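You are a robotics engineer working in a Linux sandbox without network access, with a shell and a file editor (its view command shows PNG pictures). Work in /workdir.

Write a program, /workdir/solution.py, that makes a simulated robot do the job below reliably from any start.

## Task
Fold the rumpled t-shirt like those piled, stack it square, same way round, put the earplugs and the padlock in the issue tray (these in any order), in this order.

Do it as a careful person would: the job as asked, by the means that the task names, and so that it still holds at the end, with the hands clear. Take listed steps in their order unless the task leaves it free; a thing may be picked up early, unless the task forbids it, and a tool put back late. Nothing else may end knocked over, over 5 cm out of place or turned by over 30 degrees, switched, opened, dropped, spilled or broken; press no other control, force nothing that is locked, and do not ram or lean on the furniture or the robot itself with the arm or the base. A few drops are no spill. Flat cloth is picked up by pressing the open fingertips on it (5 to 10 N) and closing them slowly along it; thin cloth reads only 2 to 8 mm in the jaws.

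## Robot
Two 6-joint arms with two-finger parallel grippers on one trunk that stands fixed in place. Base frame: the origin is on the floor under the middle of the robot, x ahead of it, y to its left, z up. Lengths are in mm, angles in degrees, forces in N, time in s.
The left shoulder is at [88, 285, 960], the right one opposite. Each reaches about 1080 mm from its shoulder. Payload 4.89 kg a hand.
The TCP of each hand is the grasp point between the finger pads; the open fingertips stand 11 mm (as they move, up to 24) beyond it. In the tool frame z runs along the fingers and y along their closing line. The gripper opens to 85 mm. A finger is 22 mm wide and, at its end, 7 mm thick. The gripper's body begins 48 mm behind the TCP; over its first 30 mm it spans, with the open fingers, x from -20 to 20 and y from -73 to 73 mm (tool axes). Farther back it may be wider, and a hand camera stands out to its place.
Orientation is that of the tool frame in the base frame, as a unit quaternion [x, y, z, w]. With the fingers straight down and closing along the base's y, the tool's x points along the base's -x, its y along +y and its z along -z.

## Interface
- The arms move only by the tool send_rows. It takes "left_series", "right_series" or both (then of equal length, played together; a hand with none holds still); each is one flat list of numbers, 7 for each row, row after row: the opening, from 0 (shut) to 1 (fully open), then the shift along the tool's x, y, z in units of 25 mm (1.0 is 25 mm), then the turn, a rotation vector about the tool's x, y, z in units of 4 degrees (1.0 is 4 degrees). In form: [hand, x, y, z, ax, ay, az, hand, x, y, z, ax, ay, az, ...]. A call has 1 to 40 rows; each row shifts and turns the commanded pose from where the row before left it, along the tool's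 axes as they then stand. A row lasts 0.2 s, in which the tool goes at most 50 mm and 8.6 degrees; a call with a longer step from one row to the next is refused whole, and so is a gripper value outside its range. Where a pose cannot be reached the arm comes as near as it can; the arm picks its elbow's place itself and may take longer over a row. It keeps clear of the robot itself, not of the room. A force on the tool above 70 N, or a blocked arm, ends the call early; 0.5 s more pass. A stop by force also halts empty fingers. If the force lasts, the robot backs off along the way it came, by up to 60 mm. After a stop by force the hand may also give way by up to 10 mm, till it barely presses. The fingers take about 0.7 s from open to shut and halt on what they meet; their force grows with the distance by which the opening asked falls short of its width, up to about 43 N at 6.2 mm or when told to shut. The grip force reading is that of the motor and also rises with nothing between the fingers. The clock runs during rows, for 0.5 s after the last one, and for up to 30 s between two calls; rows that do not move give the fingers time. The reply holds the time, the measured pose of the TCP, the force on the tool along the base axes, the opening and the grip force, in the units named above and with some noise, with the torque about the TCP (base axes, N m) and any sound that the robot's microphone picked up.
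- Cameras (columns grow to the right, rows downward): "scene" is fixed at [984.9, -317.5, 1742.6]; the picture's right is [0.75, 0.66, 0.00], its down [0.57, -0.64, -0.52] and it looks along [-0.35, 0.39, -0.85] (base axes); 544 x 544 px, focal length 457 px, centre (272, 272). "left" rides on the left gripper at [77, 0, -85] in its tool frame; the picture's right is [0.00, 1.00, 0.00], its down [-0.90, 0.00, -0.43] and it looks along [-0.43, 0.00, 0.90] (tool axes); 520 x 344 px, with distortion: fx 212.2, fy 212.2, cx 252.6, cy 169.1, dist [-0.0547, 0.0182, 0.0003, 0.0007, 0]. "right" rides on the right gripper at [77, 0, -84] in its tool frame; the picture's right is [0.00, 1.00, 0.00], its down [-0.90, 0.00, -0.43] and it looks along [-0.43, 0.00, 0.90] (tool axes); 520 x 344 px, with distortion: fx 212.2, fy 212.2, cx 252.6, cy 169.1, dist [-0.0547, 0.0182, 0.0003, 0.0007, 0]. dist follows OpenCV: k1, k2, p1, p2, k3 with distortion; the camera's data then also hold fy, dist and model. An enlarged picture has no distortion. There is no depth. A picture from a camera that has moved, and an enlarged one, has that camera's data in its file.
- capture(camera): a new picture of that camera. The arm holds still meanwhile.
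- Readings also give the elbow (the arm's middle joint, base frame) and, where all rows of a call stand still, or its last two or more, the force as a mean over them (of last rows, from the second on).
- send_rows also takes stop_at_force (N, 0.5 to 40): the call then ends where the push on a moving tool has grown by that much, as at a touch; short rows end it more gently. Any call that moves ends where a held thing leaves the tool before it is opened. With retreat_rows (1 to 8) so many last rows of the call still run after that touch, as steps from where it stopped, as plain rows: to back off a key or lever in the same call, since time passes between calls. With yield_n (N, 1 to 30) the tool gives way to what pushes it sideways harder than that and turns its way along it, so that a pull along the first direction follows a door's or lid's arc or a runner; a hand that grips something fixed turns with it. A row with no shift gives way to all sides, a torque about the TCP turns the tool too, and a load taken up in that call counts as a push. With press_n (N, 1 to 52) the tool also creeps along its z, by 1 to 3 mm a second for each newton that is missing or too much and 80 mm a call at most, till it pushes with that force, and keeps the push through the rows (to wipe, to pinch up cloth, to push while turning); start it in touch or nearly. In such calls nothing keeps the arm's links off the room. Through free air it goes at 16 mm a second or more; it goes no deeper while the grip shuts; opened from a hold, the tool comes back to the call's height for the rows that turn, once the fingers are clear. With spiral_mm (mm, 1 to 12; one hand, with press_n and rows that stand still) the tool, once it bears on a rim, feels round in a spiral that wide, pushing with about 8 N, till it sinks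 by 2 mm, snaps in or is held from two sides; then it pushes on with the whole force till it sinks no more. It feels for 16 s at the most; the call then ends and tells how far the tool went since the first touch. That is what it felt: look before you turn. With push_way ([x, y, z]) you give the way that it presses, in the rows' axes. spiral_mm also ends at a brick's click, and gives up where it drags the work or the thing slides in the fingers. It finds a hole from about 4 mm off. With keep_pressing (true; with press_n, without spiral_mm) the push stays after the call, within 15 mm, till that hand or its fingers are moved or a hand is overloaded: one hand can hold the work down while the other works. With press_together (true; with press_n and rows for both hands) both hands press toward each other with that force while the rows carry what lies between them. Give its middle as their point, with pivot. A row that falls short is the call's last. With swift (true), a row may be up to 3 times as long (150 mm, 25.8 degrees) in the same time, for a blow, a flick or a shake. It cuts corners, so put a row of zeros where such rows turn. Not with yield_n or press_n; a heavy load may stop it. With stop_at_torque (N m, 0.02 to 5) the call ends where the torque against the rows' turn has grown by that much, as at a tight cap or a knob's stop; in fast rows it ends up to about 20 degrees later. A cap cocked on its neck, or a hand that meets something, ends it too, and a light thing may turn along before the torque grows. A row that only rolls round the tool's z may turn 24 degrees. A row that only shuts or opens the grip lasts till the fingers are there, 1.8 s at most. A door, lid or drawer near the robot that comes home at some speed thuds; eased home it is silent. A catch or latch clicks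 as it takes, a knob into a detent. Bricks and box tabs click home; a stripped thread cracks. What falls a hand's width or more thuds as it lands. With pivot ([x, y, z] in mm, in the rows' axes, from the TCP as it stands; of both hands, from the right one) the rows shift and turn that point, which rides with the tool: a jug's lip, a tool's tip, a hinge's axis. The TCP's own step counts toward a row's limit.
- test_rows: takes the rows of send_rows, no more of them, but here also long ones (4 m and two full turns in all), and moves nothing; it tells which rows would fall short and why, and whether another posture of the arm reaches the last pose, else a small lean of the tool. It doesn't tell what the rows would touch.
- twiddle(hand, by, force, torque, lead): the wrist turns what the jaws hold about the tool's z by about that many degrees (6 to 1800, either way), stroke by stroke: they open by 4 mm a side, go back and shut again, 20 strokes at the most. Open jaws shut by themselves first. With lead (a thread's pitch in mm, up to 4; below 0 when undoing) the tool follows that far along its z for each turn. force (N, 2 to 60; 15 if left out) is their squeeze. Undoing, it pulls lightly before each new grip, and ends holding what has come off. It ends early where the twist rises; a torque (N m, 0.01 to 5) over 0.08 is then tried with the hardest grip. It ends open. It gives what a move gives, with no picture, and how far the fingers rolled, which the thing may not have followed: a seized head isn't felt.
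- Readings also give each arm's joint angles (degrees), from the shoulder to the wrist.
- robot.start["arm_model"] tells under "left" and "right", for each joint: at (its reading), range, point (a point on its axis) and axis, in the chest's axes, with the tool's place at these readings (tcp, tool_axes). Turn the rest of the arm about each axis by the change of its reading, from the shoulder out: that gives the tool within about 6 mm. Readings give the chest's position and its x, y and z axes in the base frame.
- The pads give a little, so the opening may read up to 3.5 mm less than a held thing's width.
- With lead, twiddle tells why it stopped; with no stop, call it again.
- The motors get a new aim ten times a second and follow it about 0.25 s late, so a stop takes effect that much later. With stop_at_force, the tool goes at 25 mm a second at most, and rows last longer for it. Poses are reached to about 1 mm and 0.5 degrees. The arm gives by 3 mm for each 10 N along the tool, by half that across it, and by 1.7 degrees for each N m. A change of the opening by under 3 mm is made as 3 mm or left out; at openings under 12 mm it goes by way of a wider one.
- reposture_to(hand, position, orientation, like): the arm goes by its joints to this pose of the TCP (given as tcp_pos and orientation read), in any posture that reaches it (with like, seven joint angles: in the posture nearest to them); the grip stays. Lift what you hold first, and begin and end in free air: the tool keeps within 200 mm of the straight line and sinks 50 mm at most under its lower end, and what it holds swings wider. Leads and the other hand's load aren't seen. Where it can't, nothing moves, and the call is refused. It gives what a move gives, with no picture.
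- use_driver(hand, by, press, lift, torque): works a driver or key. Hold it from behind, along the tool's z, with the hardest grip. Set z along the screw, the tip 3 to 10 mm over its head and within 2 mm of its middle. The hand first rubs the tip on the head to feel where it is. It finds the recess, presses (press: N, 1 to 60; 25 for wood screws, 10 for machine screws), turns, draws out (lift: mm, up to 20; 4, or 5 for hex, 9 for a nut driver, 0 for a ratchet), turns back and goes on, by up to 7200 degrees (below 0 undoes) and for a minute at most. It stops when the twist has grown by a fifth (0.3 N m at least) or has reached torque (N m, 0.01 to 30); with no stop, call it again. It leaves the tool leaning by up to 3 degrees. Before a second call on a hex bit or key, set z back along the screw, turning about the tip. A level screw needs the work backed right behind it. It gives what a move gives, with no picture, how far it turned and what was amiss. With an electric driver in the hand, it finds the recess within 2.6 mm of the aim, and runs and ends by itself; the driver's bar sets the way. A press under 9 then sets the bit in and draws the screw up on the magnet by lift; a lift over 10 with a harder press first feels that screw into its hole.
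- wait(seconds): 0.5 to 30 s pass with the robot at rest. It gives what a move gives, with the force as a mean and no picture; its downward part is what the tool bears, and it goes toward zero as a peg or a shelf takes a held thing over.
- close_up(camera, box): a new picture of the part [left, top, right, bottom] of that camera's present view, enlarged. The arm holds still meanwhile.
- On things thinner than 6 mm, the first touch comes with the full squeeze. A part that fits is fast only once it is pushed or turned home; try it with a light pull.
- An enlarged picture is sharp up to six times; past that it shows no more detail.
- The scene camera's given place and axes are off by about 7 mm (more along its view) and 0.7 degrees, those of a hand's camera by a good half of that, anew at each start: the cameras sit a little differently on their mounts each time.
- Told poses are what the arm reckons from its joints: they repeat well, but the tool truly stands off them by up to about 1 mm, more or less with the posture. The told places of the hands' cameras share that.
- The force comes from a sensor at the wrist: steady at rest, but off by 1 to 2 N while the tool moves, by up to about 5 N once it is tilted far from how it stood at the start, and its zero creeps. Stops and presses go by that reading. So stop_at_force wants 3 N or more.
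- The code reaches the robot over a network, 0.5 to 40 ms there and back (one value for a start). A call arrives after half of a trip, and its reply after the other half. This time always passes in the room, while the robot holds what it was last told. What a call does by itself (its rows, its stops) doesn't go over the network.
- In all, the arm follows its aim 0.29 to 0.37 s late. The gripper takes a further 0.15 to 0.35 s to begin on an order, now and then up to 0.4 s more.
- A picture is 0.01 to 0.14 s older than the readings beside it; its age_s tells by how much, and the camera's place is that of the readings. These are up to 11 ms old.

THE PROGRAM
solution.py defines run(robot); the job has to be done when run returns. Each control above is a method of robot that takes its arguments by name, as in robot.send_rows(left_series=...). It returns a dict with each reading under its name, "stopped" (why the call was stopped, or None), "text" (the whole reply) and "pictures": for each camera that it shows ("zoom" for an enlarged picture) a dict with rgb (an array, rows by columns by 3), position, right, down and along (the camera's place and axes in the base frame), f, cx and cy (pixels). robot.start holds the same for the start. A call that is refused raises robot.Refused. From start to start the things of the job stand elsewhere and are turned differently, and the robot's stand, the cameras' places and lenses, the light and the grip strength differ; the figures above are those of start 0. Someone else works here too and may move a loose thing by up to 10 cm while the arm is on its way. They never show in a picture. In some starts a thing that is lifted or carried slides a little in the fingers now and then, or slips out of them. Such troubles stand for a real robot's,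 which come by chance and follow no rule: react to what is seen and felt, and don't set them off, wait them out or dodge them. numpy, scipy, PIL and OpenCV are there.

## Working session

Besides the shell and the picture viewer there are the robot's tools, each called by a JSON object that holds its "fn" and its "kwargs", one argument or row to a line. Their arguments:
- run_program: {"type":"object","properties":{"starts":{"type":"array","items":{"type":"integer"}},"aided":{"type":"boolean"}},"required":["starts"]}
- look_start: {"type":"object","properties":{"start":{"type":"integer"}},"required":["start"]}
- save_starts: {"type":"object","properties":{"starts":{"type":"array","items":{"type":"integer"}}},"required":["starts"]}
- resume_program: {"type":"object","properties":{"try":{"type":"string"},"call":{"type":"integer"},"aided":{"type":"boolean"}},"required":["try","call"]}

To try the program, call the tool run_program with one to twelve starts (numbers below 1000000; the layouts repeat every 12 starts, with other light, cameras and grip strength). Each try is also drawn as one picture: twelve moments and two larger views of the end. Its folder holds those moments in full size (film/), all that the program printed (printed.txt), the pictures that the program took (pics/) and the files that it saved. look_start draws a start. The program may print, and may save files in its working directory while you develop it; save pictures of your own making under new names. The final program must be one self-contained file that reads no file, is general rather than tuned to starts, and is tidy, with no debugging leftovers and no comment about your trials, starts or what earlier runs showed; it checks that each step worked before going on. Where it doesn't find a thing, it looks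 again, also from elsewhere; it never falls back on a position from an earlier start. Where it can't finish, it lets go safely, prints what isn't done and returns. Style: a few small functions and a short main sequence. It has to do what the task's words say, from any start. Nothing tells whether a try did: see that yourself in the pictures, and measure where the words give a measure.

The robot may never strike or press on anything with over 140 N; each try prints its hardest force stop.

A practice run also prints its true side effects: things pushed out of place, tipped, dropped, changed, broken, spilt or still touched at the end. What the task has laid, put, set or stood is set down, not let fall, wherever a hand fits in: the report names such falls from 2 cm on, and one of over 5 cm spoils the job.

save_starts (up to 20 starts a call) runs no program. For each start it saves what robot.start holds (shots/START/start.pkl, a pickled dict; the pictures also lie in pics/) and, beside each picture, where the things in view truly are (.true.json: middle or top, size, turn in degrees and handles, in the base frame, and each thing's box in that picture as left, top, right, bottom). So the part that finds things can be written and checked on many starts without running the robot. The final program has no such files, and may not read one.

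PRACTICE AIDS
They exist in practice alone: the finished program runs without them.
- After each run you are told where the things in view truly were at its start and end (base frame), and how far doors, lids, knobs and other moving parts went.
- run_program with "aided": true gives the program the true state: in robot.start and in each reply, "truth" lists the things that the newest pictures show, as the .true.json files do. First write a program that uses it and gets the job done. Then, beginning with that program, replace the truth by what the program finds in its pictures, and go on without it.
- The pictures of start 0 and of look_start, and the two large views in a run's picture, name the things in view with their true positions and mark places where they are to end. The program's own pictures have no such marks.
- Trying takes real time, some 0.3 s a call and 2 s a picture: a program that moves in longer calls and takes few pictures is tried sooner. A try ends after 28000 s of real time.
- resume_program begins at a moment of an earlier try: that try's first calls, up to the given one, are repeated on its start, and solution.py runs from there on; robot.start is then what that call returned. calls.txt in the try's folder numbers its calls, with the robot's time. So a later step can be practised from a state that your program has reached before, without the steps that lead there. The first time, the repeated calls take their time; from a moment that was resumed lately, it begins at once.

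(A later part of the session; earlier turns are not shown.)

{"fn": "run_program", "kwargs": {
  "starts": [84,85,86,87,88,89,90,91,92,93,94,95],
  "aided": true
}}

```text
start 84: the program ran to its end; ended at 488 s after 289 calls; force stops 0; side effects: none; picture: runs/024_start84/film.png
truly, at the start (base frame, mm): rumpled orange t-shirt middle [859.0, 139.0, 759.0], its own corners (two of the hem, then the upper outer ends) [[758.0, 264.0, 743.0], [861.0, 79.0, 755.0], [821.0, 199.0, 741.0], [827.0, 369.0, 741.0]], the middle of its top edge [894.0, 227.0, 742.0], 26% lying open; earplugs middle [666.0, -253.0, 751.0], turned -71.0 degrees; issue tray top [812.0, 546.0, 744.0], turned -70.0 degrees; padlock middle [685.0, -85.0, 750.0], turned 17.0 degrees; issue tray middle [812.0, 546.0, 757.0], turned -70.0 degrees
truly, at the end (base frame, mm): rumpled orange t-shirt middle [924.0, -346.0, 789.0], its own corners (two of the hem, then the upper outer ends) [[1034.0, -244.0, 786.0], [1072.0, -392.0, 788.0], [1025.0, -313.0, 785.0], [999.0, -383.0, 792.0]], the middle of its top edge [1099.0, -319.0, 781.0], 29% lying open; earplugs middle [852.0, 564.0, 755.0], turned -69.0 degrees; issue tray top [810.0, 546.0, 744.0], turned -70.0 degrees; padlock middle [763.0, 549.0, 754.0], turned 20.0 degrees

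start 85: the program ran to its end; ended at 524 s after 311 calls; force stops 0; side effects: none; picture: runs/024_start85/film.png
truly, at the start (base frame, mm): rumpled orange t-shirt middle [867.0, 0.0, 759.0], its own corners (two of the hem, then the upper outer ends) [[783.0, 136.0, 743.0], [863.0, -60.0, 755.0], [837.0, 64.0, 741.0], [865.0, 232.0, 741.0]], the middle of its top edge [913.0, 83.0, 742.0], 25% lying open; earplugs middle [752.0, -313.0, 751.0], turned -88.0 degrees; issue tray top [941.0, 336.0, 744.0], turned -92.0 degrees; padlock middle [712.0, -486.0, 750.0], turned -170.0 degrees; issue tray middle [941.0, 336.0, 757.0], turned -92.0 degrees
truly, at the end (base frame, mm): rumpled orange t-shirt middle [923.0, -513.0, 790.0], its own corners (two of the hem, then the upper outer ends) [[1055.0, -459.0, 788.0], [1050.0, -567.0, 786.0], [994.0, -464.0, 787.0], [983.0, -561.0, 789.0]], the middle of its top edge [1107.0, -534.0, 781.0], 29% lying open; earplugs middle [989.0, 338.0, 755.0], turned -92.0 degrees; issue tray top [939.0, 338.0, 744.0], turned -91.0 degrees; padlock middle [900.0, 326.0, 754.0], turned 179.0 degrees

start 86: the program ran to its end; ended at 518 s after 294 calls; force stops 0; side effects: none; picture: runs/024_start86/film.png
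truly, at the start (base frame, mm): rumpled orange t-shirt middle [821.0, 0.0, 759.0], its own corners (two of the hem, then the upper outer ends) [[756.0, 146.0, 743.0], [808.0, -59.0, 755.0], [800.0, 68.0, 741.0], [850.0, 230.0, 741.0]], the middle of its top edge [877.0, 75.0, 742.0], 26% lying open; earplugs middle [664.0, -359.0, 751.0], turned -95.0 degrees; issue tray top [810.0, 367.0, 744.0], turned -57.0 degrees; padlock middle [679.0, -541.0, 750.0], turned -178.0 degrees; issue tray middle [810.0, 367.0, 757.0], turned -57.0 degrees; folded orange t-shirt middle [931.0, -486.0, 769.0], turned -98.0 degrees
truly, at the end (base frame, mm): rumpled orange t-shirt middle [918.0, -478.0, 789.0], its own corners (two of the hem, then the upper outer ends) [[1064.0, -403.0, 789.0], [1045.0, -544.0, 786.0], [1025.0, -453.0, 785.0], [955.0, -531.0, 789.0]], the middle of its top edge [1104.0, -477.0, 781.0], 30% lying open; earplugs middle [854.0, 390.0, 755.0], turned -58.0 degrees; issue tray top [812.0, 363.0, 744.0], turned -58.0 degrees; padlock middle [787.0, 330.0, 754.0], turned -148.0 degrees

start 87: the program ran to its end; ended at 494 s after 294 calls; force stops 0; side effects: none; picture: runs/024_start87/film.png
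truly, at the start (base frame, mm): rumpled orange t-shirt middle [771.0, 103.0, 759.0], its own corners (two of the hem, then the upper outer ends) [[691.0, 241.0, 743.0], [764.0, 43.0, 755.0], [743.0, 168.0, 741.0], [776.0, 335.0, 741.0]], the middle of its top edge [819.0, 184.0, 742.0], 26% lying open; earplugs middle [630.0, -181.0, 751.0], turned -77.0 degrees; issue tray top [852.0, 445.0, 744.0], turned -107.0 degrees; padlock middle [636.0, -393.0, 750.0], turned -179.0 degrees; folded orange t-shirt middle [925.0, -392.0, 769.0], turned -86.0 degrees; folded orange t-shirt middle [941.0, -395.0, 749.0], turned -89.0 degrees
truly, at the end (base frame, mm): rumpled orange t-shirt middle [914.0, -383.0, 789.0], its own corners (two of the hem, then the upper outer ends) [[1030.0, -286.0, 788.0], [1055.0, -425.0, 785.0], [1007.0, -338.0, 784.0], [971.0, -420.0, 788.0]], the middle of its top edge [1098.0, -349.0, 781.0], 30% lying open; earplugs middle [897.0, 438.0, 755.0], turned -107.0 degrees; issue tray top [849.0, 446.0, 744.0], turned -107.0 degrees; padlock middle [807.0, 447.0, 754.0], turned 163.0 degrees

start 88: the program ran to its end; ended at 515 s after 293 calls; force stops 0; side effects: none; picture: runs/024_start88/film.png
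truly, at the start (base frame, mm): rumpled orange t-shirt middle [777.0, -17.0, 759.0], its own corners (two of the hem, then the upper outer ends) [[667.0, 100.0, 743.0], [784.0, -77.0, 755.0], [735.0, 40.0, 741.0], [729.0, 210.0, 741.0]], the middle of its top edge [805.0, 73.0, 742.0], 26% lying open; earplugs middle [643.0, -306.0, 751.0], turned -99.0 degrees; issue tray top [751.0, 359.0, 744.0], turned -60.0 degrees; padlock middle [640.0, -533.0, 750.0], turned -169.0 degrees; issue tray middle [751.0, 359.0, 757.0], turned -60.0 degrees
truly, at the end (base frame, mm): rumpled orange t-shirt middle [894.0, -519.0, 791.0], its own corners (two of the hem, then the upper outer ends) [[1003.0, -389.0, 790.0], [1047.0, -530.0, 786.0], [965.0, -457.0, 784.0], [949.0, -553.0, 790.0]], the middle of its top edge [1066.0, -498.0, 781.0], 29% lying open; earplugs middle [791.0, 389.0, 755.0], turned -61.0 degrees; issue tray top [748.0, 363.0, 744.0], turned -61.0 degrees; padlock middle [721.0, 334.0, 754.0], turned -151.0 degrees

start 89: the program ran to its end; ended at 499 s after 292 calls; force stops 0; side effects: none; picture: runs/024_start89/film.png
truly, at the start (base frame, mm): rumpled orange t-shirt middle [726.0, 194.0, 759.0], its own corners (two of the hem, then the upper outer ends) [[620.0, 313.0, 743.0], [732.0, 133.0, 755.0], [686.0, 252.0, 741.0], [685.0, 422.0, 741.0]], the middle of its top edge [757.0, 283.0, 742.0], 26% lying open; earplugs middle [621.0, -187.0, 751.0], turned -90.0 degrees; issue tray top [769.0, 557.0, 744.0], turned -72.0 degrees; padlock middle [619.0, -295.0, 750.0], turned -178.0 degrees; issue tray middle [769.0, 557.0, 757.0], turned -72.0 degrees; folded orange t-shirt middle [860.0, -294.0, 769.0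], turned -92.0 degrees; folded orange t-shirt middle [877.0, -305.0, 749.0], turned -95.0 degrees
truly, at the end (base frame, mm): rumpled orange t-shirt middle [844.0, -262.0, 788.0], its own corners (two of the hem, then the upper outer ends) [[979.0, -204.0, 784.0], [968.0, -367.0, 786.0], [932.0, -241.0, 784.0], [890.0, -312.0, 788.0]], the middle of its top edge [1027.0, -282.0, 781.0], 29% lying open; earplugs middle [814.0, 580.0, 755.0], turned -71.0 degrees; issue tray top [769.0, 562.0, 744.0], turned -72.0 degrees; padlock middle [729.0, 537.0, 754.0], turned -162.0 degrees

start 90: the program ran to its end; ended at 473 s after 286 calls; force stops 0; side effects: none; picture: runs/024_start90/film.png
truly, at the start (base frame, mm): rumpled orange t-shirt middle [846.0, 115.0, 759.0], its own corners (two of the hem, then the upper outer ends) [[754.0, 246.0, 743.0], [844.0, 54.0, 755.0], [812.0, 177.0, 741.0], [830.0, 346.0, 741.0]], the middle of its top edge [886.0, 200.0, 742.0], 26% lying open; earplugs middle [697.0, -318.0, 751.0], turned -79.0 degrees; issue tray top [881.0, 445.0, 744.0], turned -83.0 degrees; padlock middle [707.0, -433.0, 750.0], turned 176.0 degrees
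truly, at the end (base frame, mm): rumpled orange t-shirt middle [941.0, -402.0, 788.0], its own corners (two of the hem, then the upper outer ends) [[1059.0, -317.0, 788.0], [1056.0, -472.0, 788.0], [1025.0, -354.0, 784.0], [1015.0, -428.0, 788.0]], the middle of its top edge [1136.0, -434.0, 781.0], 33% lying open; earplugs middle [915.0, 444.0, 755.0], turned -84.0 degrees; issue tray top [877.0, 437.0, 744.0], turned -84.0 degrees; padlock middle [828.0, 420.0, 754.0], turned -174.0 degrees

start 91: the program ran to its end; ended at 514 s after 313 calls; force stops 0; side effects: none; picture: runs/024_start91/film.png
truly, at the start (base frame, mm): rumpled orange t-shirt middle [792.0, 136.0, 759.0], its own corners (two of the hem, then the upper outer ends) [[678.0, 249.0, 743.0], [802.0, 76.0, 755.0], [748.0, 191.0, 741.0], [736.0, 361.0, 741.0]], the middle of its top edge [817.0, 227.0, 742.0], 25% lying open; earplugs middle [675.0, -257.0, 751.0], turned 127.0 degrees; issue tray top [770.0, 555.0, 744.0], turned -90.0 degrees; padlock middle [686.0, -355.0, 750.0], turned -174.0 degrees; folded orange t-shirt middle [922.0, -350.0, 769.0], turned -87.0 degrees; folded orange t-shirt middle [939.0, -354.0, 749.0], turned -89.0 degrees
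truly, at the end (base frame, mm): rumpled orange t-shirt middle [908.0, -354.0, 792.0], its own corners (two of the hem, then the upper outer ends) [[1045.0, -246.0, 793.0], [1038.0, -406.0, 788.0], [1005.0, -327.0, 790.0], [977.0, -410.0, 791.0]], the middle of its top edge [1085.0, -351.0, 781.0], 28% lying open; earplugs middle [814.0, 557.0, 755.0], turned 88.0 degrees; issue tray top [770.0, 561.0, 744.0], turned -90.0 degrees; padlock middle [725.0, 543.0, 754.0], turned -180.0 degrees

start 92: the program ran to its end; ended at 498 s after 290 calls; force stops 0; side effects: none; picture: runs/024_start92/film.png
truly, at the start (base frame, mm): rumpled orange t-shirt middle [728.0, 80.0, 759.0], its own corners (two of the hem, then the upper outer ends) [[628.0, 205.0, 743.0], [730.0, 20.0, 755.0], [690.0, 140.0, 741.0], [698.0, 311.0, 741.0]], the middle of its top edge [763.0, 168.0, 742.0], 25% lying open; earplugs middle [663.0, -265.0, 751.0], turned -82.0 degrees; issue tray top [820.0, 431.0, 744.0], turned -93.0 degrees; padlock middle [632.0, -387.0, 750.0], turned -178.0 degrees; issue tray middle [820.0, 431.0, 757.0], turned -93.0 degrees; folded orange t-shirt middle [897.0, -380.0, 769.0], turned -91.0 degrees
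truly, at the end (base frame, mm): rumpled orange t-shirt middle [889.0, -377.0, 789.0], its own corners (two of the hem, then the upper outer ends) [[1026.0, -281.0, 789.0], [1043.0, -436.0, 785.0], [969.0, -336.0, 784.0], [945.0, -418.0, 790.0]], the middle of its top edge [1064.0, -376.0, 781.0], 30% lying open; earplugs middle [858.0, 446.0, 755.0], turned -93.0 degrees; issue tray top [817.0, 439.0, 744.0], turned -93.0 degrees; padlock middle [766.0, 433.0, 754.0], turned 177.0 degrees

start 93: the program ran to its end; ended at 481 s after 245 calls; force stops 0; side effects: none; picture: runs/024_start93/film.png
truly, at the start (base frame, mm): rumpled orange t-shirt middle [886.0, 98.0, 759.0], its own corners (two of the hem, then the upper outer ends) [[816.0, 242.0, 743.0], [876.0, 39.0, 755.0], [863.0, 165.0, 741.0], [908.0, 330.0, 741.0]], the middle of its top edge [940.0, 176.0, 742.0], 25% lying open; earplugs middle [723.0, -282.0, 751.0], turned -74.0 degrees; issue tray top [895.0, 442.0, 744.0], turned -113.0 degrees; padlock middle [725.0, -446.0, 750.0], turned -173.0 degrees; folded orange t-shirt middle [976.0, -377.0, 769.0], turned -82.0 degrees; folded orange t-shirt middle [993.0, -374.0, 749.0], turned -85.0 degrees
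truly, at the end (base frame, mm): rumpled orange t-shirt middle [971.0, -430.0, 784.0], its own corners (two of the hem, then the upper outer ends) [[1076.0, -342.0, 788.0], [1083.0, -462.0, 786.0], [1059.0, -391.0, 784.0], [1047.0, -465.0, 789.0]], the middle of its top edge [1163.0, -407.0, 781.0], 30% lying open; earplugs middle [710.0, -479.0, 751.0], turned -180.0 degrees; issue tray top [895.0, 595.0, 744.0], turned -90.0 degrees; padlock middle [692.0, -554.0, 750.0], turned 89.0 degrees; folded orange t-shirt middle [1019.0, -369.0, 769.0], turned -72.0 degrees; folded orange t-shirt middle [1035.0, -367.0, 749.0], turned -75.0 degrees
Not done: return pile: the pile does not go back to its place

start 94: the program ran to its end; ended at 541 s after 307 calls; force stops 0; side effects: none; picture: runs/024_start94/film.png
truly, at the start (base frame, mm): rumpled orange t-shirt middle [855.0, 205.0, 759.0], its own corners (two of the hem, then the upper outer ends) [[749.0, 325.0, 743.0], [860.0, 144.0, 755.0], [815.0, 263.0, 741.0], [814.0, 433.0, 741.0]], the middle of its top edge [887.0, 294.0, 742.0], 26% lying open; earplugs middle [745.0, -109.0, 751.0], turned -113.0 degrees; issue tray top [832.0, 600.0, 744.0], turned -64.0 degrees; padlock middle [762.0, -294.0, 750.0], turned 169.0 degrees
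truly, at the end (base frame, mm): rumpled orange t-shirt middle [1038.0, -266.0, 787.0], its own corners (two of the hem, then the upper outer ends) [[1154.0, -170.0, 789.0], [1164.0, -313.0, 784.0], [1124.0, -210.0, 784.0], [1109.0, -301.0, 789.0]], the middle of its top edge [1229.0, -274.0, 781.0], 31% lying open; earplugs middle [865.0, 615.0, 755.0], turned -64.0 degrees; issue tray top [830.0, 596.0, 744.0], turned -65.0 degrees; padlock middle [793.0, 559.0, 754.0], turned -155.0 degrees

start 95: the program ran to its end; ended at 516 s after 294 calls; force stops 0; side effects: none; picture: runs/024_start95/film.png
truly, at the start (base frame, mm): rumpled orange t-shirt middle [774.0, -9.0, 759.0], its own corners (two of the hem, then the upper outer ends) [[655.0, 98.0, 743.0], [787.0, -68.0, 755.0], [727.0, 44.0, 741.0], [706.0, 213.0, 741.0]], the middle of its top edge [795.0, 84.0, 742.0], 26% lying open; earplugs middle [649.0, -249.0, 751.0], turned 115.0 degrees; issue tray top [721.0, 385.0, 744.0], turned -57.0 degrees; padlock middle [628.0, -511.0, 750.0], turned 164.0 degrees; issue tray middle [721.0, 385.0, 757.0], turned -57.0 degrees
truly, at the end (base frame, mm): rumpled orange t-shirt middle [879.0, -522.0, 788.0], its own corners (two of the hem, then the upper outer ends) [[982.0, -432.0, 788.0], [1009.0, -571.0, 787.0], [942.0, -447.0, 787.0], [960.0, -549.0, 789.0]], the middle of its top edge [1074.0, -520.0, 781.0], 32% lying open; earplugs middle [764.0, 398.0, 755.0], turned 124.0 degrees; issue tray top [720.0, 380.0, 744.0], turned -56.0 degrees; padlock middle [695.0, 339.0, 754.0], turned -146.0 degrees
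```

```bash
cd /workdir && cat src/a_geo.py src/b_see.py
```

```text
"""Fold a rumpled t-shirt, stack it on the pile, and put the earplugs and the padlock in the tray."""
import re
from typing import NamedTuple

import cv2
import numpy as np
from scipy import ndimage
from scipy.spatial.transform import Rotation as Rot

HANDS = ("left", "right")
SIDES = {"left": 1, "right": -1}
TABLE = 740.0  # height of the table top
TABLE_LENGTH = 1400
TIP = 22  # from the TCP to the tips of the shut fingers
DOWN = Rot.from_quat([0, 1, 0, 0])


class Failed(Exception):
    """A step could not be done."""


# ---------------------------------------------------------------- geometry

def vec(*parts):
    return np.hstack(parts).astype(float)


def size(v):
    return float(np.linalg.norm(v))


def way(degrees):
    return vec(np.cos(np.radians(degrees)), np.sin(np.radians(degrees)))


def angle(v):
    return float(np.degrees(np.arctan2(v[1], v[0])))


def wrap(degrees, period=180):
    return (degrees + period / 2) % period - period / 2


class Box(NamedTuple):
    """A rectangle on the table; its length lies along yaw."""
    centre: np.ndarray
    yaw: float
    length: float
    width: float

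    def at(self, along, across=0.0):
        return self.centre + along * way(self.yaw) + across * way(self.yaw + 90)

    def corners(self):
        return np.array([self.at(a * self.length / 2, b * self.width / 2) for a in (-1, 1) for b in (-1, 1)])

    def local(self, points):
        return (points - self.centre) @ np.array([way(self.yaw), way(self.yaw + 90)]).T


def tilting(tilt, toward):
    return Rot.from_rotvec(np.radians(np.array(tilt))[..., None] * vec(way(toward - 90), 0))


def aim(yaw=0.0, tilt=0.0, toward=None):
    """Fingers down and closing across yaw, their tips tilted toward a direction."""
    return tilting(tilt, yaw if toward is None else toward) * Rot.from_euler("z", yaw, degrees=True) * DOWN


def arm_root(hand):
    return vec(60, 420 if hand == "left" else -420, 960)


def heading(hand, point):
    return angle(point[:2] - arm_root(hand)[:2])


def leaned(hand, point, turn, toward=None):
    """The turn, tilted just as far as the arm needs to reach the point."""
    turns = tilting(np.arange(86.0), heading(hand, point) if toward is None else toward) * turn
    fingers = turns.apply([0, 0, 1])
    wrist = point - 242 * fingers - arm_root(hand)
    swing = np.arctan2(wrist[:, 1], wrist[:, 0])
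    swing += np.sign(arm_root(hand)[1]) * np.arcsin(134 / np.hypot(wrist[:, 0], wrist[:, 1]))
    normal = np.stack([-np.sin(swing), np.cos(swing), 0 * swing], 1)
    link = np.cross(fingers, normal)
    wrist -= 100 * link / np.linalg.norm(link, axis=1, keepdims=True)
    stretch = np.sqrt((wrist ** 2).sum(1) - (wrist * normal).sum(1) ** 2)
    return turns[int(np.argmin(np.maximum(stretch, 795)))]


# ---------------------------------------------------------------- seeing

CELL = 2
GRID = np.stack(np.meshgrid(np.arange(440, 1400, CELL), np.arange(-900, 960, CELL), indexing="ij"), -1).astype(float)
X, Y = GRID[..., 0], GRID[..., 1]


def balanced(rgb):
    """The colours without the camera's cast: what is nearly grey becomes grey."""
    rgb = rgb.astype(np.float32) + 1
    red, blue = rgb[..., 0], rgb[..., 2]
    greys = rgb[(red < 1.3 * blue) & (blue < 1.8 * red) & (red > 40) & (rgb.max(2) < 245)]
    return rgb / np.median(greys / greys.mean(1, keepdims=True), axis=0) if len(greys) > 500 else rgb


def top_view(picture, z):
    """The picture laid onto the level plane at height z; zero where it does not see."""
    rays = np.dstack([GRID, np.full_like(X, z)]) - picture["position"]
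    depth = np.maximum(rays @ picture["along"], 1)
    x, y = rays @ picture["right"] / depth, rays @ picture["down"] / depth
    if picture.get("dist") is not None:
        k1, k2, p1, p2, k3 = picture["dist"]
        r2 = np.minimum(x * x + y * y, 4)
        k = 1 + k1 * r2 + k2 * r2 ** 2 + k3 * r2 ** 3
        x, y = x * k + 2 * p1 * x * y + p2 * (r2 + 2 * x * x), y * k + p1 * (r2 + 2 * y * y) + 2 * p2 * x * y
    column = picture["cx"] - 0.5 + picture["f"] * x
    row = picture["cy"] - 0.5 + picture.get("fy", picture["f"]) * y
    return cv2.remap(balanced(picture["rgb"]), column.astype(np.float32), row.astype(np.float32), cv2.INTER_LINEAR)


def mosaic(pictures, z):
    """One top view in which each place is taken from the camera nearest to it."""
    views = np.array([top_view(p, z) for p in pictures], np.float32)
    nearest = np.argmin([abs(Y - p["position"][1]) for p in pictures], axis=0)
    return cv2.GaussianBlur(np.take_along_axis(views, nearest[None, ..., None], 0)[0], (0, 0), 0.8)


def coloured(view, colour):
    red, green, blue = np.moveaxis(view, 2, 0)
    if colour == "blue":
        return (blue - red > 0.3 * blue + 4) & (blue - green > 0.15 * blue)
    low, high, least = {"red": (-0.4, 0.19, 0.16), "orange": (0.2, 0.52, 0.42), "yellow": (0.6, 1.15, 0.3)}[colour]
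    warmth = red - blue
    return (warmth > least * red + 6) & (green - blue > low * warmth) & (green - blue < high * warmth)


def blobs(mask, least):
    """The patches of the mask that cover at least so many mm2, largest first."""
    labels, _ = ndimage.label(ndimage.binary_opening(mask, iterations=2))
    areas = np.bincount(labels.ravel())[1:] * CELL ** 2
    return [ndimage.binary_fill_holes(labels == i + 1) for i in np.argsort(-areas) if areas[i] >= least]


def box_of(mask, near=0.0):
    """The least rectangle round the mask, with the yaw of its longer side taken close to near."""
    centre, (a, b), yaw = cv2.minAreaRect(GRID[mask].astype(np.float32))
    return Box(vec(centre), near + wrap(yaw + 90 * (b > a) - near), max(a, b) + CELL, min(a, b) + CELL)


def spanning(mask, box):
    """The box, its two ends moved to those of the mask."""
    low, high = np.percentile(box.local(GRID[mask])[:, 0], (0.3, 99.7))
    return box._replace(centre=box.at((low + high) / 2), length=high - low + 2 * CELL)


def strip_of(mask):
    """The rectangle of folded cloth that lies lengthwise to the left, judged by its long sides."""
    columns = np.flatnonzero(mask.any(0) & (Y[0] > Y[mask].min() + 40) & (Y[0] < Y[mask].max() - 70))
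    near, far = np.array([X[mask[:, j], j][[0, -1]] for j in columns]).T
    slope, middle = np.polyfit(Y[0, columns], (near + far) / 2, 1)
    return spanning(mask, Box(vec(middle, 0), angle((slope, 1)), 0, np.median(far - near) + CELL))


def long_axis(mask):
    """The mask's middle and the direction, to the left, in which it is longest."""
    axis = np.linalg.eigh(np.cov(GRID[mask].T))[1][:, 1]
    return Box(GRID[mask].mean(0), angle(axis) % 180, 0, 0)


def step_strength(pictures, axis, region):
    """For each place along an axis, how clear a straight step between greys crosses the region there."""
    view = mosaic(pictures, TABLE)
    grey = (view.min(2) > 0) & (view.max(2) < 1.45 * view.min(2))
    region = region & ndimage.binary_erosion(grey, iterations=8)
    slope = ndimage.gaussian_filter(np.gradient(np.log(view + 10), axis=axis), (1 + 4 * axis, 5 - 4 * axis, 0))
    strength = (np.sqrt(np.linalg.norm(slope, axis=2)) * region).sum(1 - axis) / np.maximum(region.sum(1 - axis), 60)
    return np.maximum(strength - ndimage.percentile_filter(strength, 35, 25), 0)


def find_table(pictures, scene, pile):
    """The x of the table's front edge and the y of its right end, which lie just beyond the pile."""
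    xs, ys, (near, right) = X[:, 0], Y[0], pile.corners().min(0)
    roughly = ndimage.maximum_filter(step_strength([scene], 0, abs(Y) < 550), 21)
    front = xs[np.argmax(step_strength(pictures, 0, abs(Y) < 550) * roughly * (xs < near))]
    steps = ndimage.gaussian_filter1d(np.sqrt(step_strength(pictures, 1, (X > front + 10) & (X < front + 330))), 3)
    apart = TABLE_LENGTH // CELL
    return float(front), float(ys[np.argmax((steps[:-apart] + steps[apart:]) * (abs(ys[:-apart] - right + 100) < 70))])


def find_pile(pictures, last=None, region=True):
    """The pile's outline, its yaw toward the collar: the squarest patch of cloth, or that nearest its last place."""
    patches = blobs(coloured(mosaic(pictures, TABLE + 24), "orange") & region, 60000)
    boxes = [box_of(patch, last.yaw if last else 0) for patch in patches]
    fills = [patch.sum() * CELL ** 2 / (box.length * box.width) for patch, box in zip(patches, boxes)]
    boxes = [(size(box.centre - last.centre) if last else -fill, box) for box, fill in zip(boxes, fills) if fill > 0.78]
    return min(boxes, key=lambda pair: pair[0])[1] if boxes else None


def find_tray(pictures):
    patches = blobs(coloured(mosaic(pictures, TABLE + 30), "blue") & (X < 1200), 12000)
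    return next((box for box in map(box_of, patches) if 170 < box.length < 250 and 120 < box.width < 200), None)


def find_item(pictures, colour, region):
    """The outline of the thing of that colour, its length toward the padlock's shackle."""
    view = mosaic(pictures, TABLE + 20)
    for cloth in blobs(coloured(view, "orange"), 20000):
        region = region & ~cloth
    patches = blobs(ndimage.binary_closing(coloured(view, colour), iterations=2) & region, 500)
    box = next((box for box in map(box_of, patches) if box.length < 90 and box.width > 17), None)
    if box is None or colour != "red":
        return box
    grey = np.log(mosaic(pictures, TABLE + 11).mean(2) + 10)
    bare = (view.min(2) > 0) & ~ndimage.binary_dilation(view[..., 0] > 1.4 * view[..., 2], iterations=3)
    busy = np.hypot(*np.gradient(grey)) * bare

    def shackle(turn):
        along, across = np.moveaxis(box._replace(yaw=box.yaw + turn).local(GRID), 2, 0)
        return np.percentile(busy[(along > 26) & (along < 54) & (abs(across) < 17)], 60)

    return box._replace(yaw=box.yaw + max((0, 90, 180, 270), key=shackle))


def ends(mask, point, direction):
    """The two ends of the longest stretch of a line that lies in the mask."""
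    steps = np.arange(-900.0, 900.0)
    cells = (point + steps[:, None] * direction - GRID[0, 0]) / CELL
    labels, count = ndimage.label(ndimage.binary_closing(ndimage.map_coordinates(mask, cells.T, order=0), np.ones(25)))
    if not count:
        raise Failed("the shirt is not where it was laid")
    steps = steps[labels == 1 + np.argmax(np.bincount(labels)[1:])]
    return point + steps[0] * direction, point + steps[-1] * direction


def far_edge(mask, low, high):
    """A point on the mask's far edge between two y, and the edge's direction to the left."""
    points = np.array([(X[mask[:, j], j].max() + 1, Y[0, j]) for j in np.flatnonzero(mask.any(0)) if low < Y[0, j] < high])
    if len(points) < 60:
        raise Failed("the shirt shows no straight edge")
    dx, dy, x, y = cv2.fitLine(points.astype(np.float32), cv2.DIST_WELSCH, 5, 0.01, 0.01).ravel()
    return vec(x, y), vec(dx, dy) * np.sign(dy)
```

```bash
cd /workdir && cat src/c_move.py src/d_things.py
```

```text
# ---------------------------------------------------------------- moving

class Pose(NamedTuple):
    """What is left out stays as it is."""
    point: np.ndarray = None
    turn: Rot = None
    opening: float = None


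def between(a, b, share):
    turn = a.turn * Rot.from_rotvec((a.turn.inv() * b.turn).as_rotvec() * share)
    return Pose(a.point + (b.point - a.point) * share, turn, a.opening + (b.opening - a.opening) * share)


def resampled(paths, step):
    """The hands' paths cut into rows of at most step mm, in time with each other."""
    rows = {hand: path[:1] for hand, path in paths.items()}
    for leg in zip(*(zip(path, path[1:]) for path in paths.values())):
        count = max(max(size(b.point - a.point) / step, np.degrees((a.turn.inv() * b.turn).magnitude()) / 8.4, 1) for a, b in leg)
        count = int(np.ceil(count - 1e-6))
        for hand, (a, b) in zip(paths, leg):
            rows[hand] += [between(a, b, i / count) for i in range(1, count + 1)]
    return rows


def smoothed(path, span):
    path = path[:1] * (span - 1) + path + path[-1:] * (span - 1)
    windows = (zip(*path[i:i + span]) for i in range(len(path) - span + 1))
    return [Pose(np.mean(points, 0), Rot.concatenate(turns).mean(), openings[-1]) for points, turns, openings in windows]


class Arms:
    """Moves the hands through poses in the base frame."""

    def __init__(self, robot):
        self.robot, self.reply = robot, robot.start
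        self.pose = {hand: Pose(opening=min(1.0, self.width(hand) / 85)) for hand in HANDS}
        self.wanted = {}  # each hand's turn before it was leaned for reach
        self.sync(HANDS)

    def width(self, hand):
        return self.reply[hand + "_gripper_width"]

    def at(self, hand):
        return self.pose[hand].point

    def tip(self, hand):
        return self.at(hand) + self.pose[hand].turn.apply([0, 0, TIP])

    def sync(self, hands):
        for hand in hands:
            self.wanted[hand] = Rot.from_quat(self.reply[hand + "_orientation"])
            self.pose[hand] = Pose(vec(self.reply[hand + "_tcp_pos"]), self.wanted[hand], self.pose[hand].opening)

    def play(self, paths, **options):
        """Sends the poses as rows; tells whether a touch that was asked for ended them."""
        for first in range(0, max(map(len, paths.values())), 40):
            series = {}
            for hand, path in paths.items():
                rows = []
                for pose in path[first:first + 40]:
                    back = self.pose[hand].turn.inv()
                    rows += [pose.opening, *back.apply(pose.point - self.at(hand)) / 25, *(back * pose.turn).as_rotvec(degrees=True) / 4]
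                    self.pose[hand] = pose
                series[hand + "_series"] = [float(number) for number in rows]
            self.reply = self.robot.send_rows(**series, **options)
            note_reply(self.reply, options)  #dev
            stopped = self.reply["stopped"]
            short = max(size(self.at(hand) - self.reply[hand + "_tcp_pos"]) for hand in paths) > 18
            if stopped or short or "press_n" in options:
                self.sync(paths)
            if stopped and "left the tool" in stopped and all(self.pose[hand].opening for hand in paths):
                done = first + int(re.search(r"row (\d+)", stopped)[1]) - 1
                rest = resampled({hand: [self.pose[hand]] + path[done:] for hand, path in paths.items()}, 49)
                return self.play(rest, **options)  # open fingers only came off something they rested on
            if stopped and "stop_at_force" in options:
                return True
            if stopped or (short and "press_n" not in options):
                raise Failed(stopped or "a pose is out of reach")
        return False

    def go(self, step=48, smooth=1, tips=False, **options):
        """Takes left= and right=, a pose or a list of them, of the TCP or else the fingertips; step is the mm to a row."""
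        paths, offset = {}, vec(0, 0, TIP * tips)
        for hand in [hand for hand in HANDS if hand in options]:
            goals = options.pop(hand)
            path = [Pose(self.tip(hand) if tips else self.at(hand), self.wanted[hand], self.pose[hand].opening)]
            for goal in goals if isinstance(goals, list) else [goals]:
                path.append(Pose(*(old if new is None else new for old, new in zip(path[-1], goal))))
            paths[hand], self.wanted[hand] = path, path[-1].turn
        for hand, path in resampled(paths, step).items():
            rows = [row._replace(turn=leaned(hand, row.point + offset, row.turn)) for row in smoothed(path, smooth)[1:]]
            paths[hand] = [self.pose[hand]] + [row._replace(point=row.point - row.turn.apply(offset)) for row in rows]
        return self.play({hand: path[1:] for hand, path in resampled(paths, 49).items()}, **options)

    def shift(self, step=48, **options):
        """Like go, but left= and right= are shifts from where the hands are."""
        return self.go(step, **{key: Pose(self.at(key) + value) if key in HANDS else value for key, value in options.items()})

    def lower(self, hand, z, force=4):
        """Lowers the hand to z; tells whether it touched something on the way."""
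        return self.go(5, stop_at_force=force, **{hand: Pose(vec(self.at(hand)[:2], z))})

    def release(self, hands=HANDS, opening=0.4, rise=70):
        self.go(**{hand: Pose(opening=opening) for hand in hands})
        self.shift(25, **{hand: vec(0, 0, rise) for hand in hands})

    def capture(self, hand):
        reply = self.robot.capture(camera=hand)
        note_reply(reply)  #dev
        return reply["pictures"][hand]

    def look(self, left=330, right=-330):
        """Pictures of the table from above, taken at these y."""
        places = {"left": left, "right": right}
        clear = {hand: np.maximum(self.at(hand), (0, least, TABLE + 150)) for hand, least in zip(HANDS, (-150, -900))}
        self.go(**{hand: [Pose(clear[hand]), Pose(vec(690, y, TABLE + 515), aim(0, 5), 1)] for hand, y in places.items()})
        self.sync(HANDS)
        return [self.capture(hand) for hand in HANDS]

    def search(self, find, what, left=330, right=-330):
        """Looks, from other places too, until find gives something."""
        for aside in (0, 120, -120):
            found = find(self.look(left + aside, right + aside))
            if found is not None:
                return found
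        raise Failed(f"{what} cannot be seen")

    def pinch(self, spots, opening=0.5, slide=(0, 0), above=24, again=3, tries=2):
        """Presses the open fingertips on the cloth and shuts them; spots gives each hand a place, a yaw and a tilt."""
        turns = {hand: leaned(hand, vec(place, TABLE + above + TIP), aim(yaw, tilt), yaw) for hand, (place, yaw, tilt) in spots.items()}
        self.go(tips=True, **{hand: [Pose(vec(place, TABLE + z), turns[hand], opening) for z in (110, above)] for hand, (place, *_) in spots.items()})
        for hand in spots:
            self.lower(hand, TABLE + 8)
        note(self, "touch")  #dev
        shares = [(1 / 3, opening), (2 / 3, opening), (1, opening)] * bool(np.any(slide)) + [(1, 0)]
        self.play({hand: [Pose(self.at(hand) + share * vec(slide, 0), self.pose[hand].turn, wide) for share, wide in shares]
                   for hand in spots}, press_n=7)
        note(self, "shut")  #dev
        for _ in range(again):  # fingers that halted early on the cloth shut fully the next time
            slack = [hand for hand in spots if self.reply[hand + "_gripper_force"] < 13]
            if slack:
                self.play({hand: [self.pose[hand]._replace(opening=wide) for wide in (0.12, 0)] for hand in slack})
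                note(self, "again")  #dev
        thin = {hand: (self.tip(hand)[:2], *spot[1:]) for hand, spot in spots.items() if self.width(hand) < 1.7}
        if thin and tries:  # a single layer would slip out
            self.release(thin, opening + 0.15, 20)
            self.pinch(thin, opening + 0.15, above=above, again=again, tries=tries - 1)
        self.check_hold(spots)

    def drag(self, places, shift, top, force):
        """Presses the open fingertips on what lies at that height and draws it along."""
        self.go(**{hand: [Pose(vec(place, top + 120), aim(), 1), Pose(vec(place, top + 35))] for hand, place in places.items()})
        if not all(self.lower(hand, top - 5) for hand in places):
            raise Failed("there is nothing under the fingers")
        count = int(size(shift) / 16) + 1
        self.play({hand: [self.pose[hand]._replace(point=self.at(hand) + vec(shift, 0) * max(i, 0) / count) for i in range(-2, count + 1)]
                   for hand in places}, press_n=force)
        note(self, "dragged")  #dev

    def check_hold(self, hands=HANDS, least=1.0):
        for hand in hands:
            if self.width(hand) < least:
                raise Failed(f"the {hand} hand holds nothing")

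    def stretch(self):
        """Pulls the cloth between the hands taut; returns its length."""
        out = self.at("left") - self.at("right")
        out /= size(out)
        self.shift(4, left=44 * out, right=-44 * out, stop_at_force=4)
        note(self, "taut")  #dev
        self.check_hold()
        return size(self.at("left") - self.at("right"))
# ---------------------------------------------------------------- the rigid things

ITEMS = {"earplugs": "yellow", "padlock": "red"}
PILE_HEIGHT = 39
SIDE_GRIP = 28  # from the pile's middle toward its lower end


def tried(times, step, bench, *arguments):
    """Does the step again where it fails, letting go in between."""
    for left in reversed(range(times)):
        try:
            return step(bench, *arguments)
        except Failed as trouble:
            note(bench.arms, f"FAILED {step.__name__}: {trouble}")  #dev
            let_go(bench)
            if not left:
                raise


def let_go(bench):
    """Sets what the hands hold down on the table, opens them and lifts them clear."""
    arms = bench.arms
    holding = [hand for hand in HANDS if not arms.pose[hand].opening and arms.width(hand) > 1]
    if holding:
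        places = {hand: vec(max(arms.at(hand)[0], bench.front + 200), arms.at(hand)[1]) for hand in holding}
        arms.go(30, **{hand: [Pose(vec(place, max(arms.at(hand)[2], TABLE + 90))), Pose(vec(place, TABLE + 90))] for hand, place in places.items()})
        for hand in holding:
            arms.lower(hand, TABLE + 30)
    arms.go(**{hand: Pose(opening=min(1, max(arms.pose[hand].opening, arms.width(hand) / 85 + 0.2, 0.4))) for hand in HANDS})
    arms.go(25, **{hand: Pose(vec(arms.at(hand)[:2], max(arms.at(hand)[2], TABLE + 120))) for hand in HANDS})


class Bench:
    """The table, where the pile and the tray belong, and where the work is done."""

    def __init__(self, arms):
        self.arms = arms
        self.pile = self.pile_home = arms.search(find_pile, "the pile")
        self.front, self.end = find_table(arms.look(), arms.robot.start["pictures"]["scene"], self.pile)
        self.tray = self.tray_home = arms.search(find_tray, "the tray", 470)
        self.hem = float(np.clip(self.end + 520, -190, -160))  # y at which the shirt's hem is first laid
        self.strip = None  # the shirt with both sides folded in
        self.top = (X > self.front - 10) & (X < 1300) & (Y > self.end - 130) & (Y < self.end + TABLE_LENGTH + 30)

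    def see_tray(self):
        self.tray = self.arms.search(find_tray, "the tray", np.clip(self.tray.centre[1], 10, 560))
        return self.tray

    def item(self, name):
        return self.arms.search(lambda pictures: find_item(pictures, ITEMS[name], self.top), "the " + name)

    def see_pile(self, region=True):
        y = min(self.pile.centre[1], -60)
        self.pile = self.arms.search(lambda pictures: find_pile(pictures, self.pile, region & self.top), "the pile", 380, y)
        note(self.arms, f"pile {self.pile}")  #dev
        return self.pile

    def shirt(self, z=TABLE + 4, left=380, right=-160):
        """The mask of the cloth on the table that is not the pile."""
        along, across = np.moveaxis(abs(self.pile.local(GRID)), 2, 0)
        free = self.top & (X > self.front + 4) & ((along > self.pile.length / 2 + 20) | (across > self.pile.width / 2 + 14))
        return self.arms.search(lambda pictures: next(iter(blobs(coloured(mosaic(pictures, z), "orange") & free, 30000)), None),
                                "the shirt", left, right)


def slide_tray(bench, goal, near=18):
    """Takes the tray by its left wall and slides it to the goal."""
    arms = bench.arms
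    for _ in range(3):
        tray = bench.see_tray()
        note(arms, f"tray {tray} goal {goal}")  #dev
        if size(tray.centre - goal.centre) < near and abs(tray.yaw - goal.yaw) < near / 2:
            return tray
        wall = min(tray.width, bench.tray_home.width) / 2 - 5
        arms.go(left=[Pose(vec(tray.at(0, wall), TABLE + 150), aim(tray.yaw), 0.45), Pose(vec(tray.at(0, wall), TABLE + 68))])
        if not arms.lower("left", TABLE + 37):
            arms.go(left=Pose(opening=0))
            note(arms, "tray gripped")  #dev
            arms.go(28, 3, left=Pose(vec(goal.at(0, wall), TABLE + 38), aim(goal.yaw)))
            bench.tray = goal
        arms.release(["left"], 0.35)
    raise Failed("the tray does not go to its place")


def move_item(bench, name, goal, yaw, floor=TABLE):
    """Carries the item low over the table and sets it down with its length along yaw."""
    arms, item = bench.arms, bench.item(name)
    for height in (190, 130, 130, 130):
        turn = 60 + wrap(item.yaw - 60)
        arms.go(right=Pose(vec(item.centre, TABLE + height), aim(turn), 0.75))
        seen = find_item([arms.capture("right")], ITEMS[name], bench.top)
        note(arms, f"{name} {item} seen {seen}")  #dev
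        settled = seen is not None and height < 190 and size(seen.centre - item.centre) < 8 and abs(wrap(seen.yaw - item.yaw)) < 15
        item = seen or bench.item(name)
        if settled:
            break
    turn += wrap(item.yaw - turn)
    arms.go(right=[Pose(vec(item.centre, TABLE + 100), aim(turn), 0.75), Pose(vec(item.centre, TABLE + 50))])
    if arms.lower("right", TABLE + 27, 6):
        raise Failed(f"the fingers met something at the {name}")
    arms.go(right=Pose(opening=0))
    note(arms, "gripped")  #dev
    arms.check_hold(["right"], 15)
    arms.go(36, 2, right=[Pose(vec(item.centre, TABLE + 72)), Pose(vec(goal, TABLE + 72), aim(yaw))])
    arms.check_hold(["right"], 15)
    arms.lower("right", floor + 26)
    note(arms, "set down")  #dev
    arms.release(["right"], arms.width("right") / 85 + 0.18)


def park_items(bench):
    """Sets the items by the front edge at the right, clear of the shirt and of the pile's ways."""
    names = sorted(ITEMS, key=lambda name: bench.item(name).centre[1])
    for name, y in zip(names, (0, 74)):
        item, goal = bench.item(name), vec(bench.front + 38, max(bench.end + 44, -555) + y)
        if size(item.centre - goal) > 22 or abs(wrap(item.yaw, 90)) > 20:
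            tried(4, move_item, bench, name, goal, 0)


def drag_pile(bench, goal):
    """Presses on the pile and drags it, without turning it, until its middle is at the goal."""
    arms = bench.arms
    for _ in range(3):
        pile = bench.see_pile()
        shift = goal - pile.centre
        if size(shift) < 18:
            return
        arms.drag({"right": pile.at(min(-30, 930 - pile.centre[0]))}, shift, TABLE + PILE_HEIGHT, 10)
        bench.pile = pile._replace(centre=goal)
    raise Failed("the pile does not follow")


def turn_pile(bench, goal):
    """Holds the pile between the hands by its long sides and slides it to the goal, a Box."""
    arms, pile, half = bench.arms, bench.pile, bench.pile_home.width / 2

    def beside(box, hand, across, z=33):
        ducking = 22 * max(0, way(box.yaw)[1]) ** 2 * (hand == "left")  # keeps the left wrist from under the right arm
        point = vec(box.at(-SIDE_GRIP, SIDES[hand] * across), TABLE + z)
        return Pose(point, leaned(hand, point, tilting(ducking, -90) * aim(box.yaw - 90)), 0.3)

    arms.go(**{hand: [beside(pile, hand, half + 45, z) for z in (150, 90)] for hand in HANDS})
    if arms.go(5, stop_at_force=5, **{hand: beside(pile, hand, half + 45) for hand in HANDS}):
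        raise Failed("the fingers met something beside the pile")
    arms.go(20, **{hand: beside(pile, hand, half + 15) for hand in HANDS})
    arms.play({hand: [arms.pose[hand]] * 8 for hand in HANDS}, press_n=6, press_together=True)
    note(arms, "squeezed")  #dev
    held = size(arms.at("left") - arms.at("right")) / 2
    if abs(held - half - 5) > 20:
        raise Failed("the pile is not between the hands")
    start = (arms.at("left") + arms.at("right"))[:2] / 2 + SIDE_GRIP * way(pile.yaw)
    path = [Box(start + (share, share ** 3) * (goal.centre - start), pile.yaw + share * (goal.yaw - pile.yaw), 0, 0)
            for share in (1 - np.cos(np.linspace(0, np.pi, 35)[1:])) / 2]
    rows = resampled({hand: [arms.pose[hand]] + [beside(box, hand, held) for box in path] for hand in HANDS}, 49)
    arms.play({hand: rows[hand][1:] for hand in HANDS}, press_n=6, press_together=True)
    note(arms, "turned")  #dev
    bench.pile = pile._replace(centre=goal.centre, yaw=goal.yaw)
    arms.go(30, **{hand: [beside(goal, hand, held + 25, z) for z in (33, 120)] for hand in HANDS})


def push_pile(bench, goal):
    """Pushes the pile by the middle of its sides, first across and then along, until its middle is at the goal."""
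    arms = bench.arms
    for _ in range(6):
        pile = bench.see_pile()
        along, across = pile.local(goal)
        if abs(across) < 16 and along < 22:
            return
        sideways = abs(across) >= 16
        toward = pile.yaw + (90 * np.sign(across) if sideways else 0)
        seen, depth, distance = (pile.width, bench.pile_home.width, abs(across)) if sideways else (pile.length, bench.pile_home.length, along)
        start = pile.centre - (seen / 2 + 34) * way(toward)
        stroke = (distance + 23 + (seen - depth) / 2) * way(toward)
        turn = leaned("right", vec(start + stroke, TABLE + 20), leaned("right", vec(start, TABLE + 20), aim(toward, 6)))
        arms.go(right=[Pose(vec(start, TABLE + z), turn, 0.7) for z in (150, 85)])
        arms.lower("right", TABLE + 10)
        note(arms, "push touch")  #dev
        if arms.at("right")[2] < TABLE + 36:
            arms.shift(right=vec(0, 0, 4))
            arms.shift(14, right=vec(stroke, 0))
            note(arms, "pushed")  #dev
            arms.shift(right=vec(-15 * way(toward), 0))
            bench.pile = pile._replace(centre=pile.centre + distance * way(toward))
    raise Failed("the pile does not go back to its place")


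def fill_tray(bench):
    """Brings the tray within the right hand's reach, sets both items in it and takes it back."""
    arms = bench.arms
    near = vec(bench.front + 120, max(10, bench.pile.corners()[:, 1].max() + 105))
    try:
        slide_tray(bench, bench.tray_home._replace(centre=near, yaw=0), 35)
        for name, along in zip(ITEMS, (45, -45)):
            for _ in range(4):
                tray = bench.see_tray()
                if (abs(tray.local(bench.item(name).centre)) < (tray.length / 2 - 15, tray.width / 2 - 15)).all():
                    break
                tried(4, move_item, bench, name, tray.at(along), tray.yaw + 90, TABLE + 4)
            else:
                raise Failed(f"the {name} did not stay in the tray")
    finally:
        slide_tray(bench, bench.tray_home)
```

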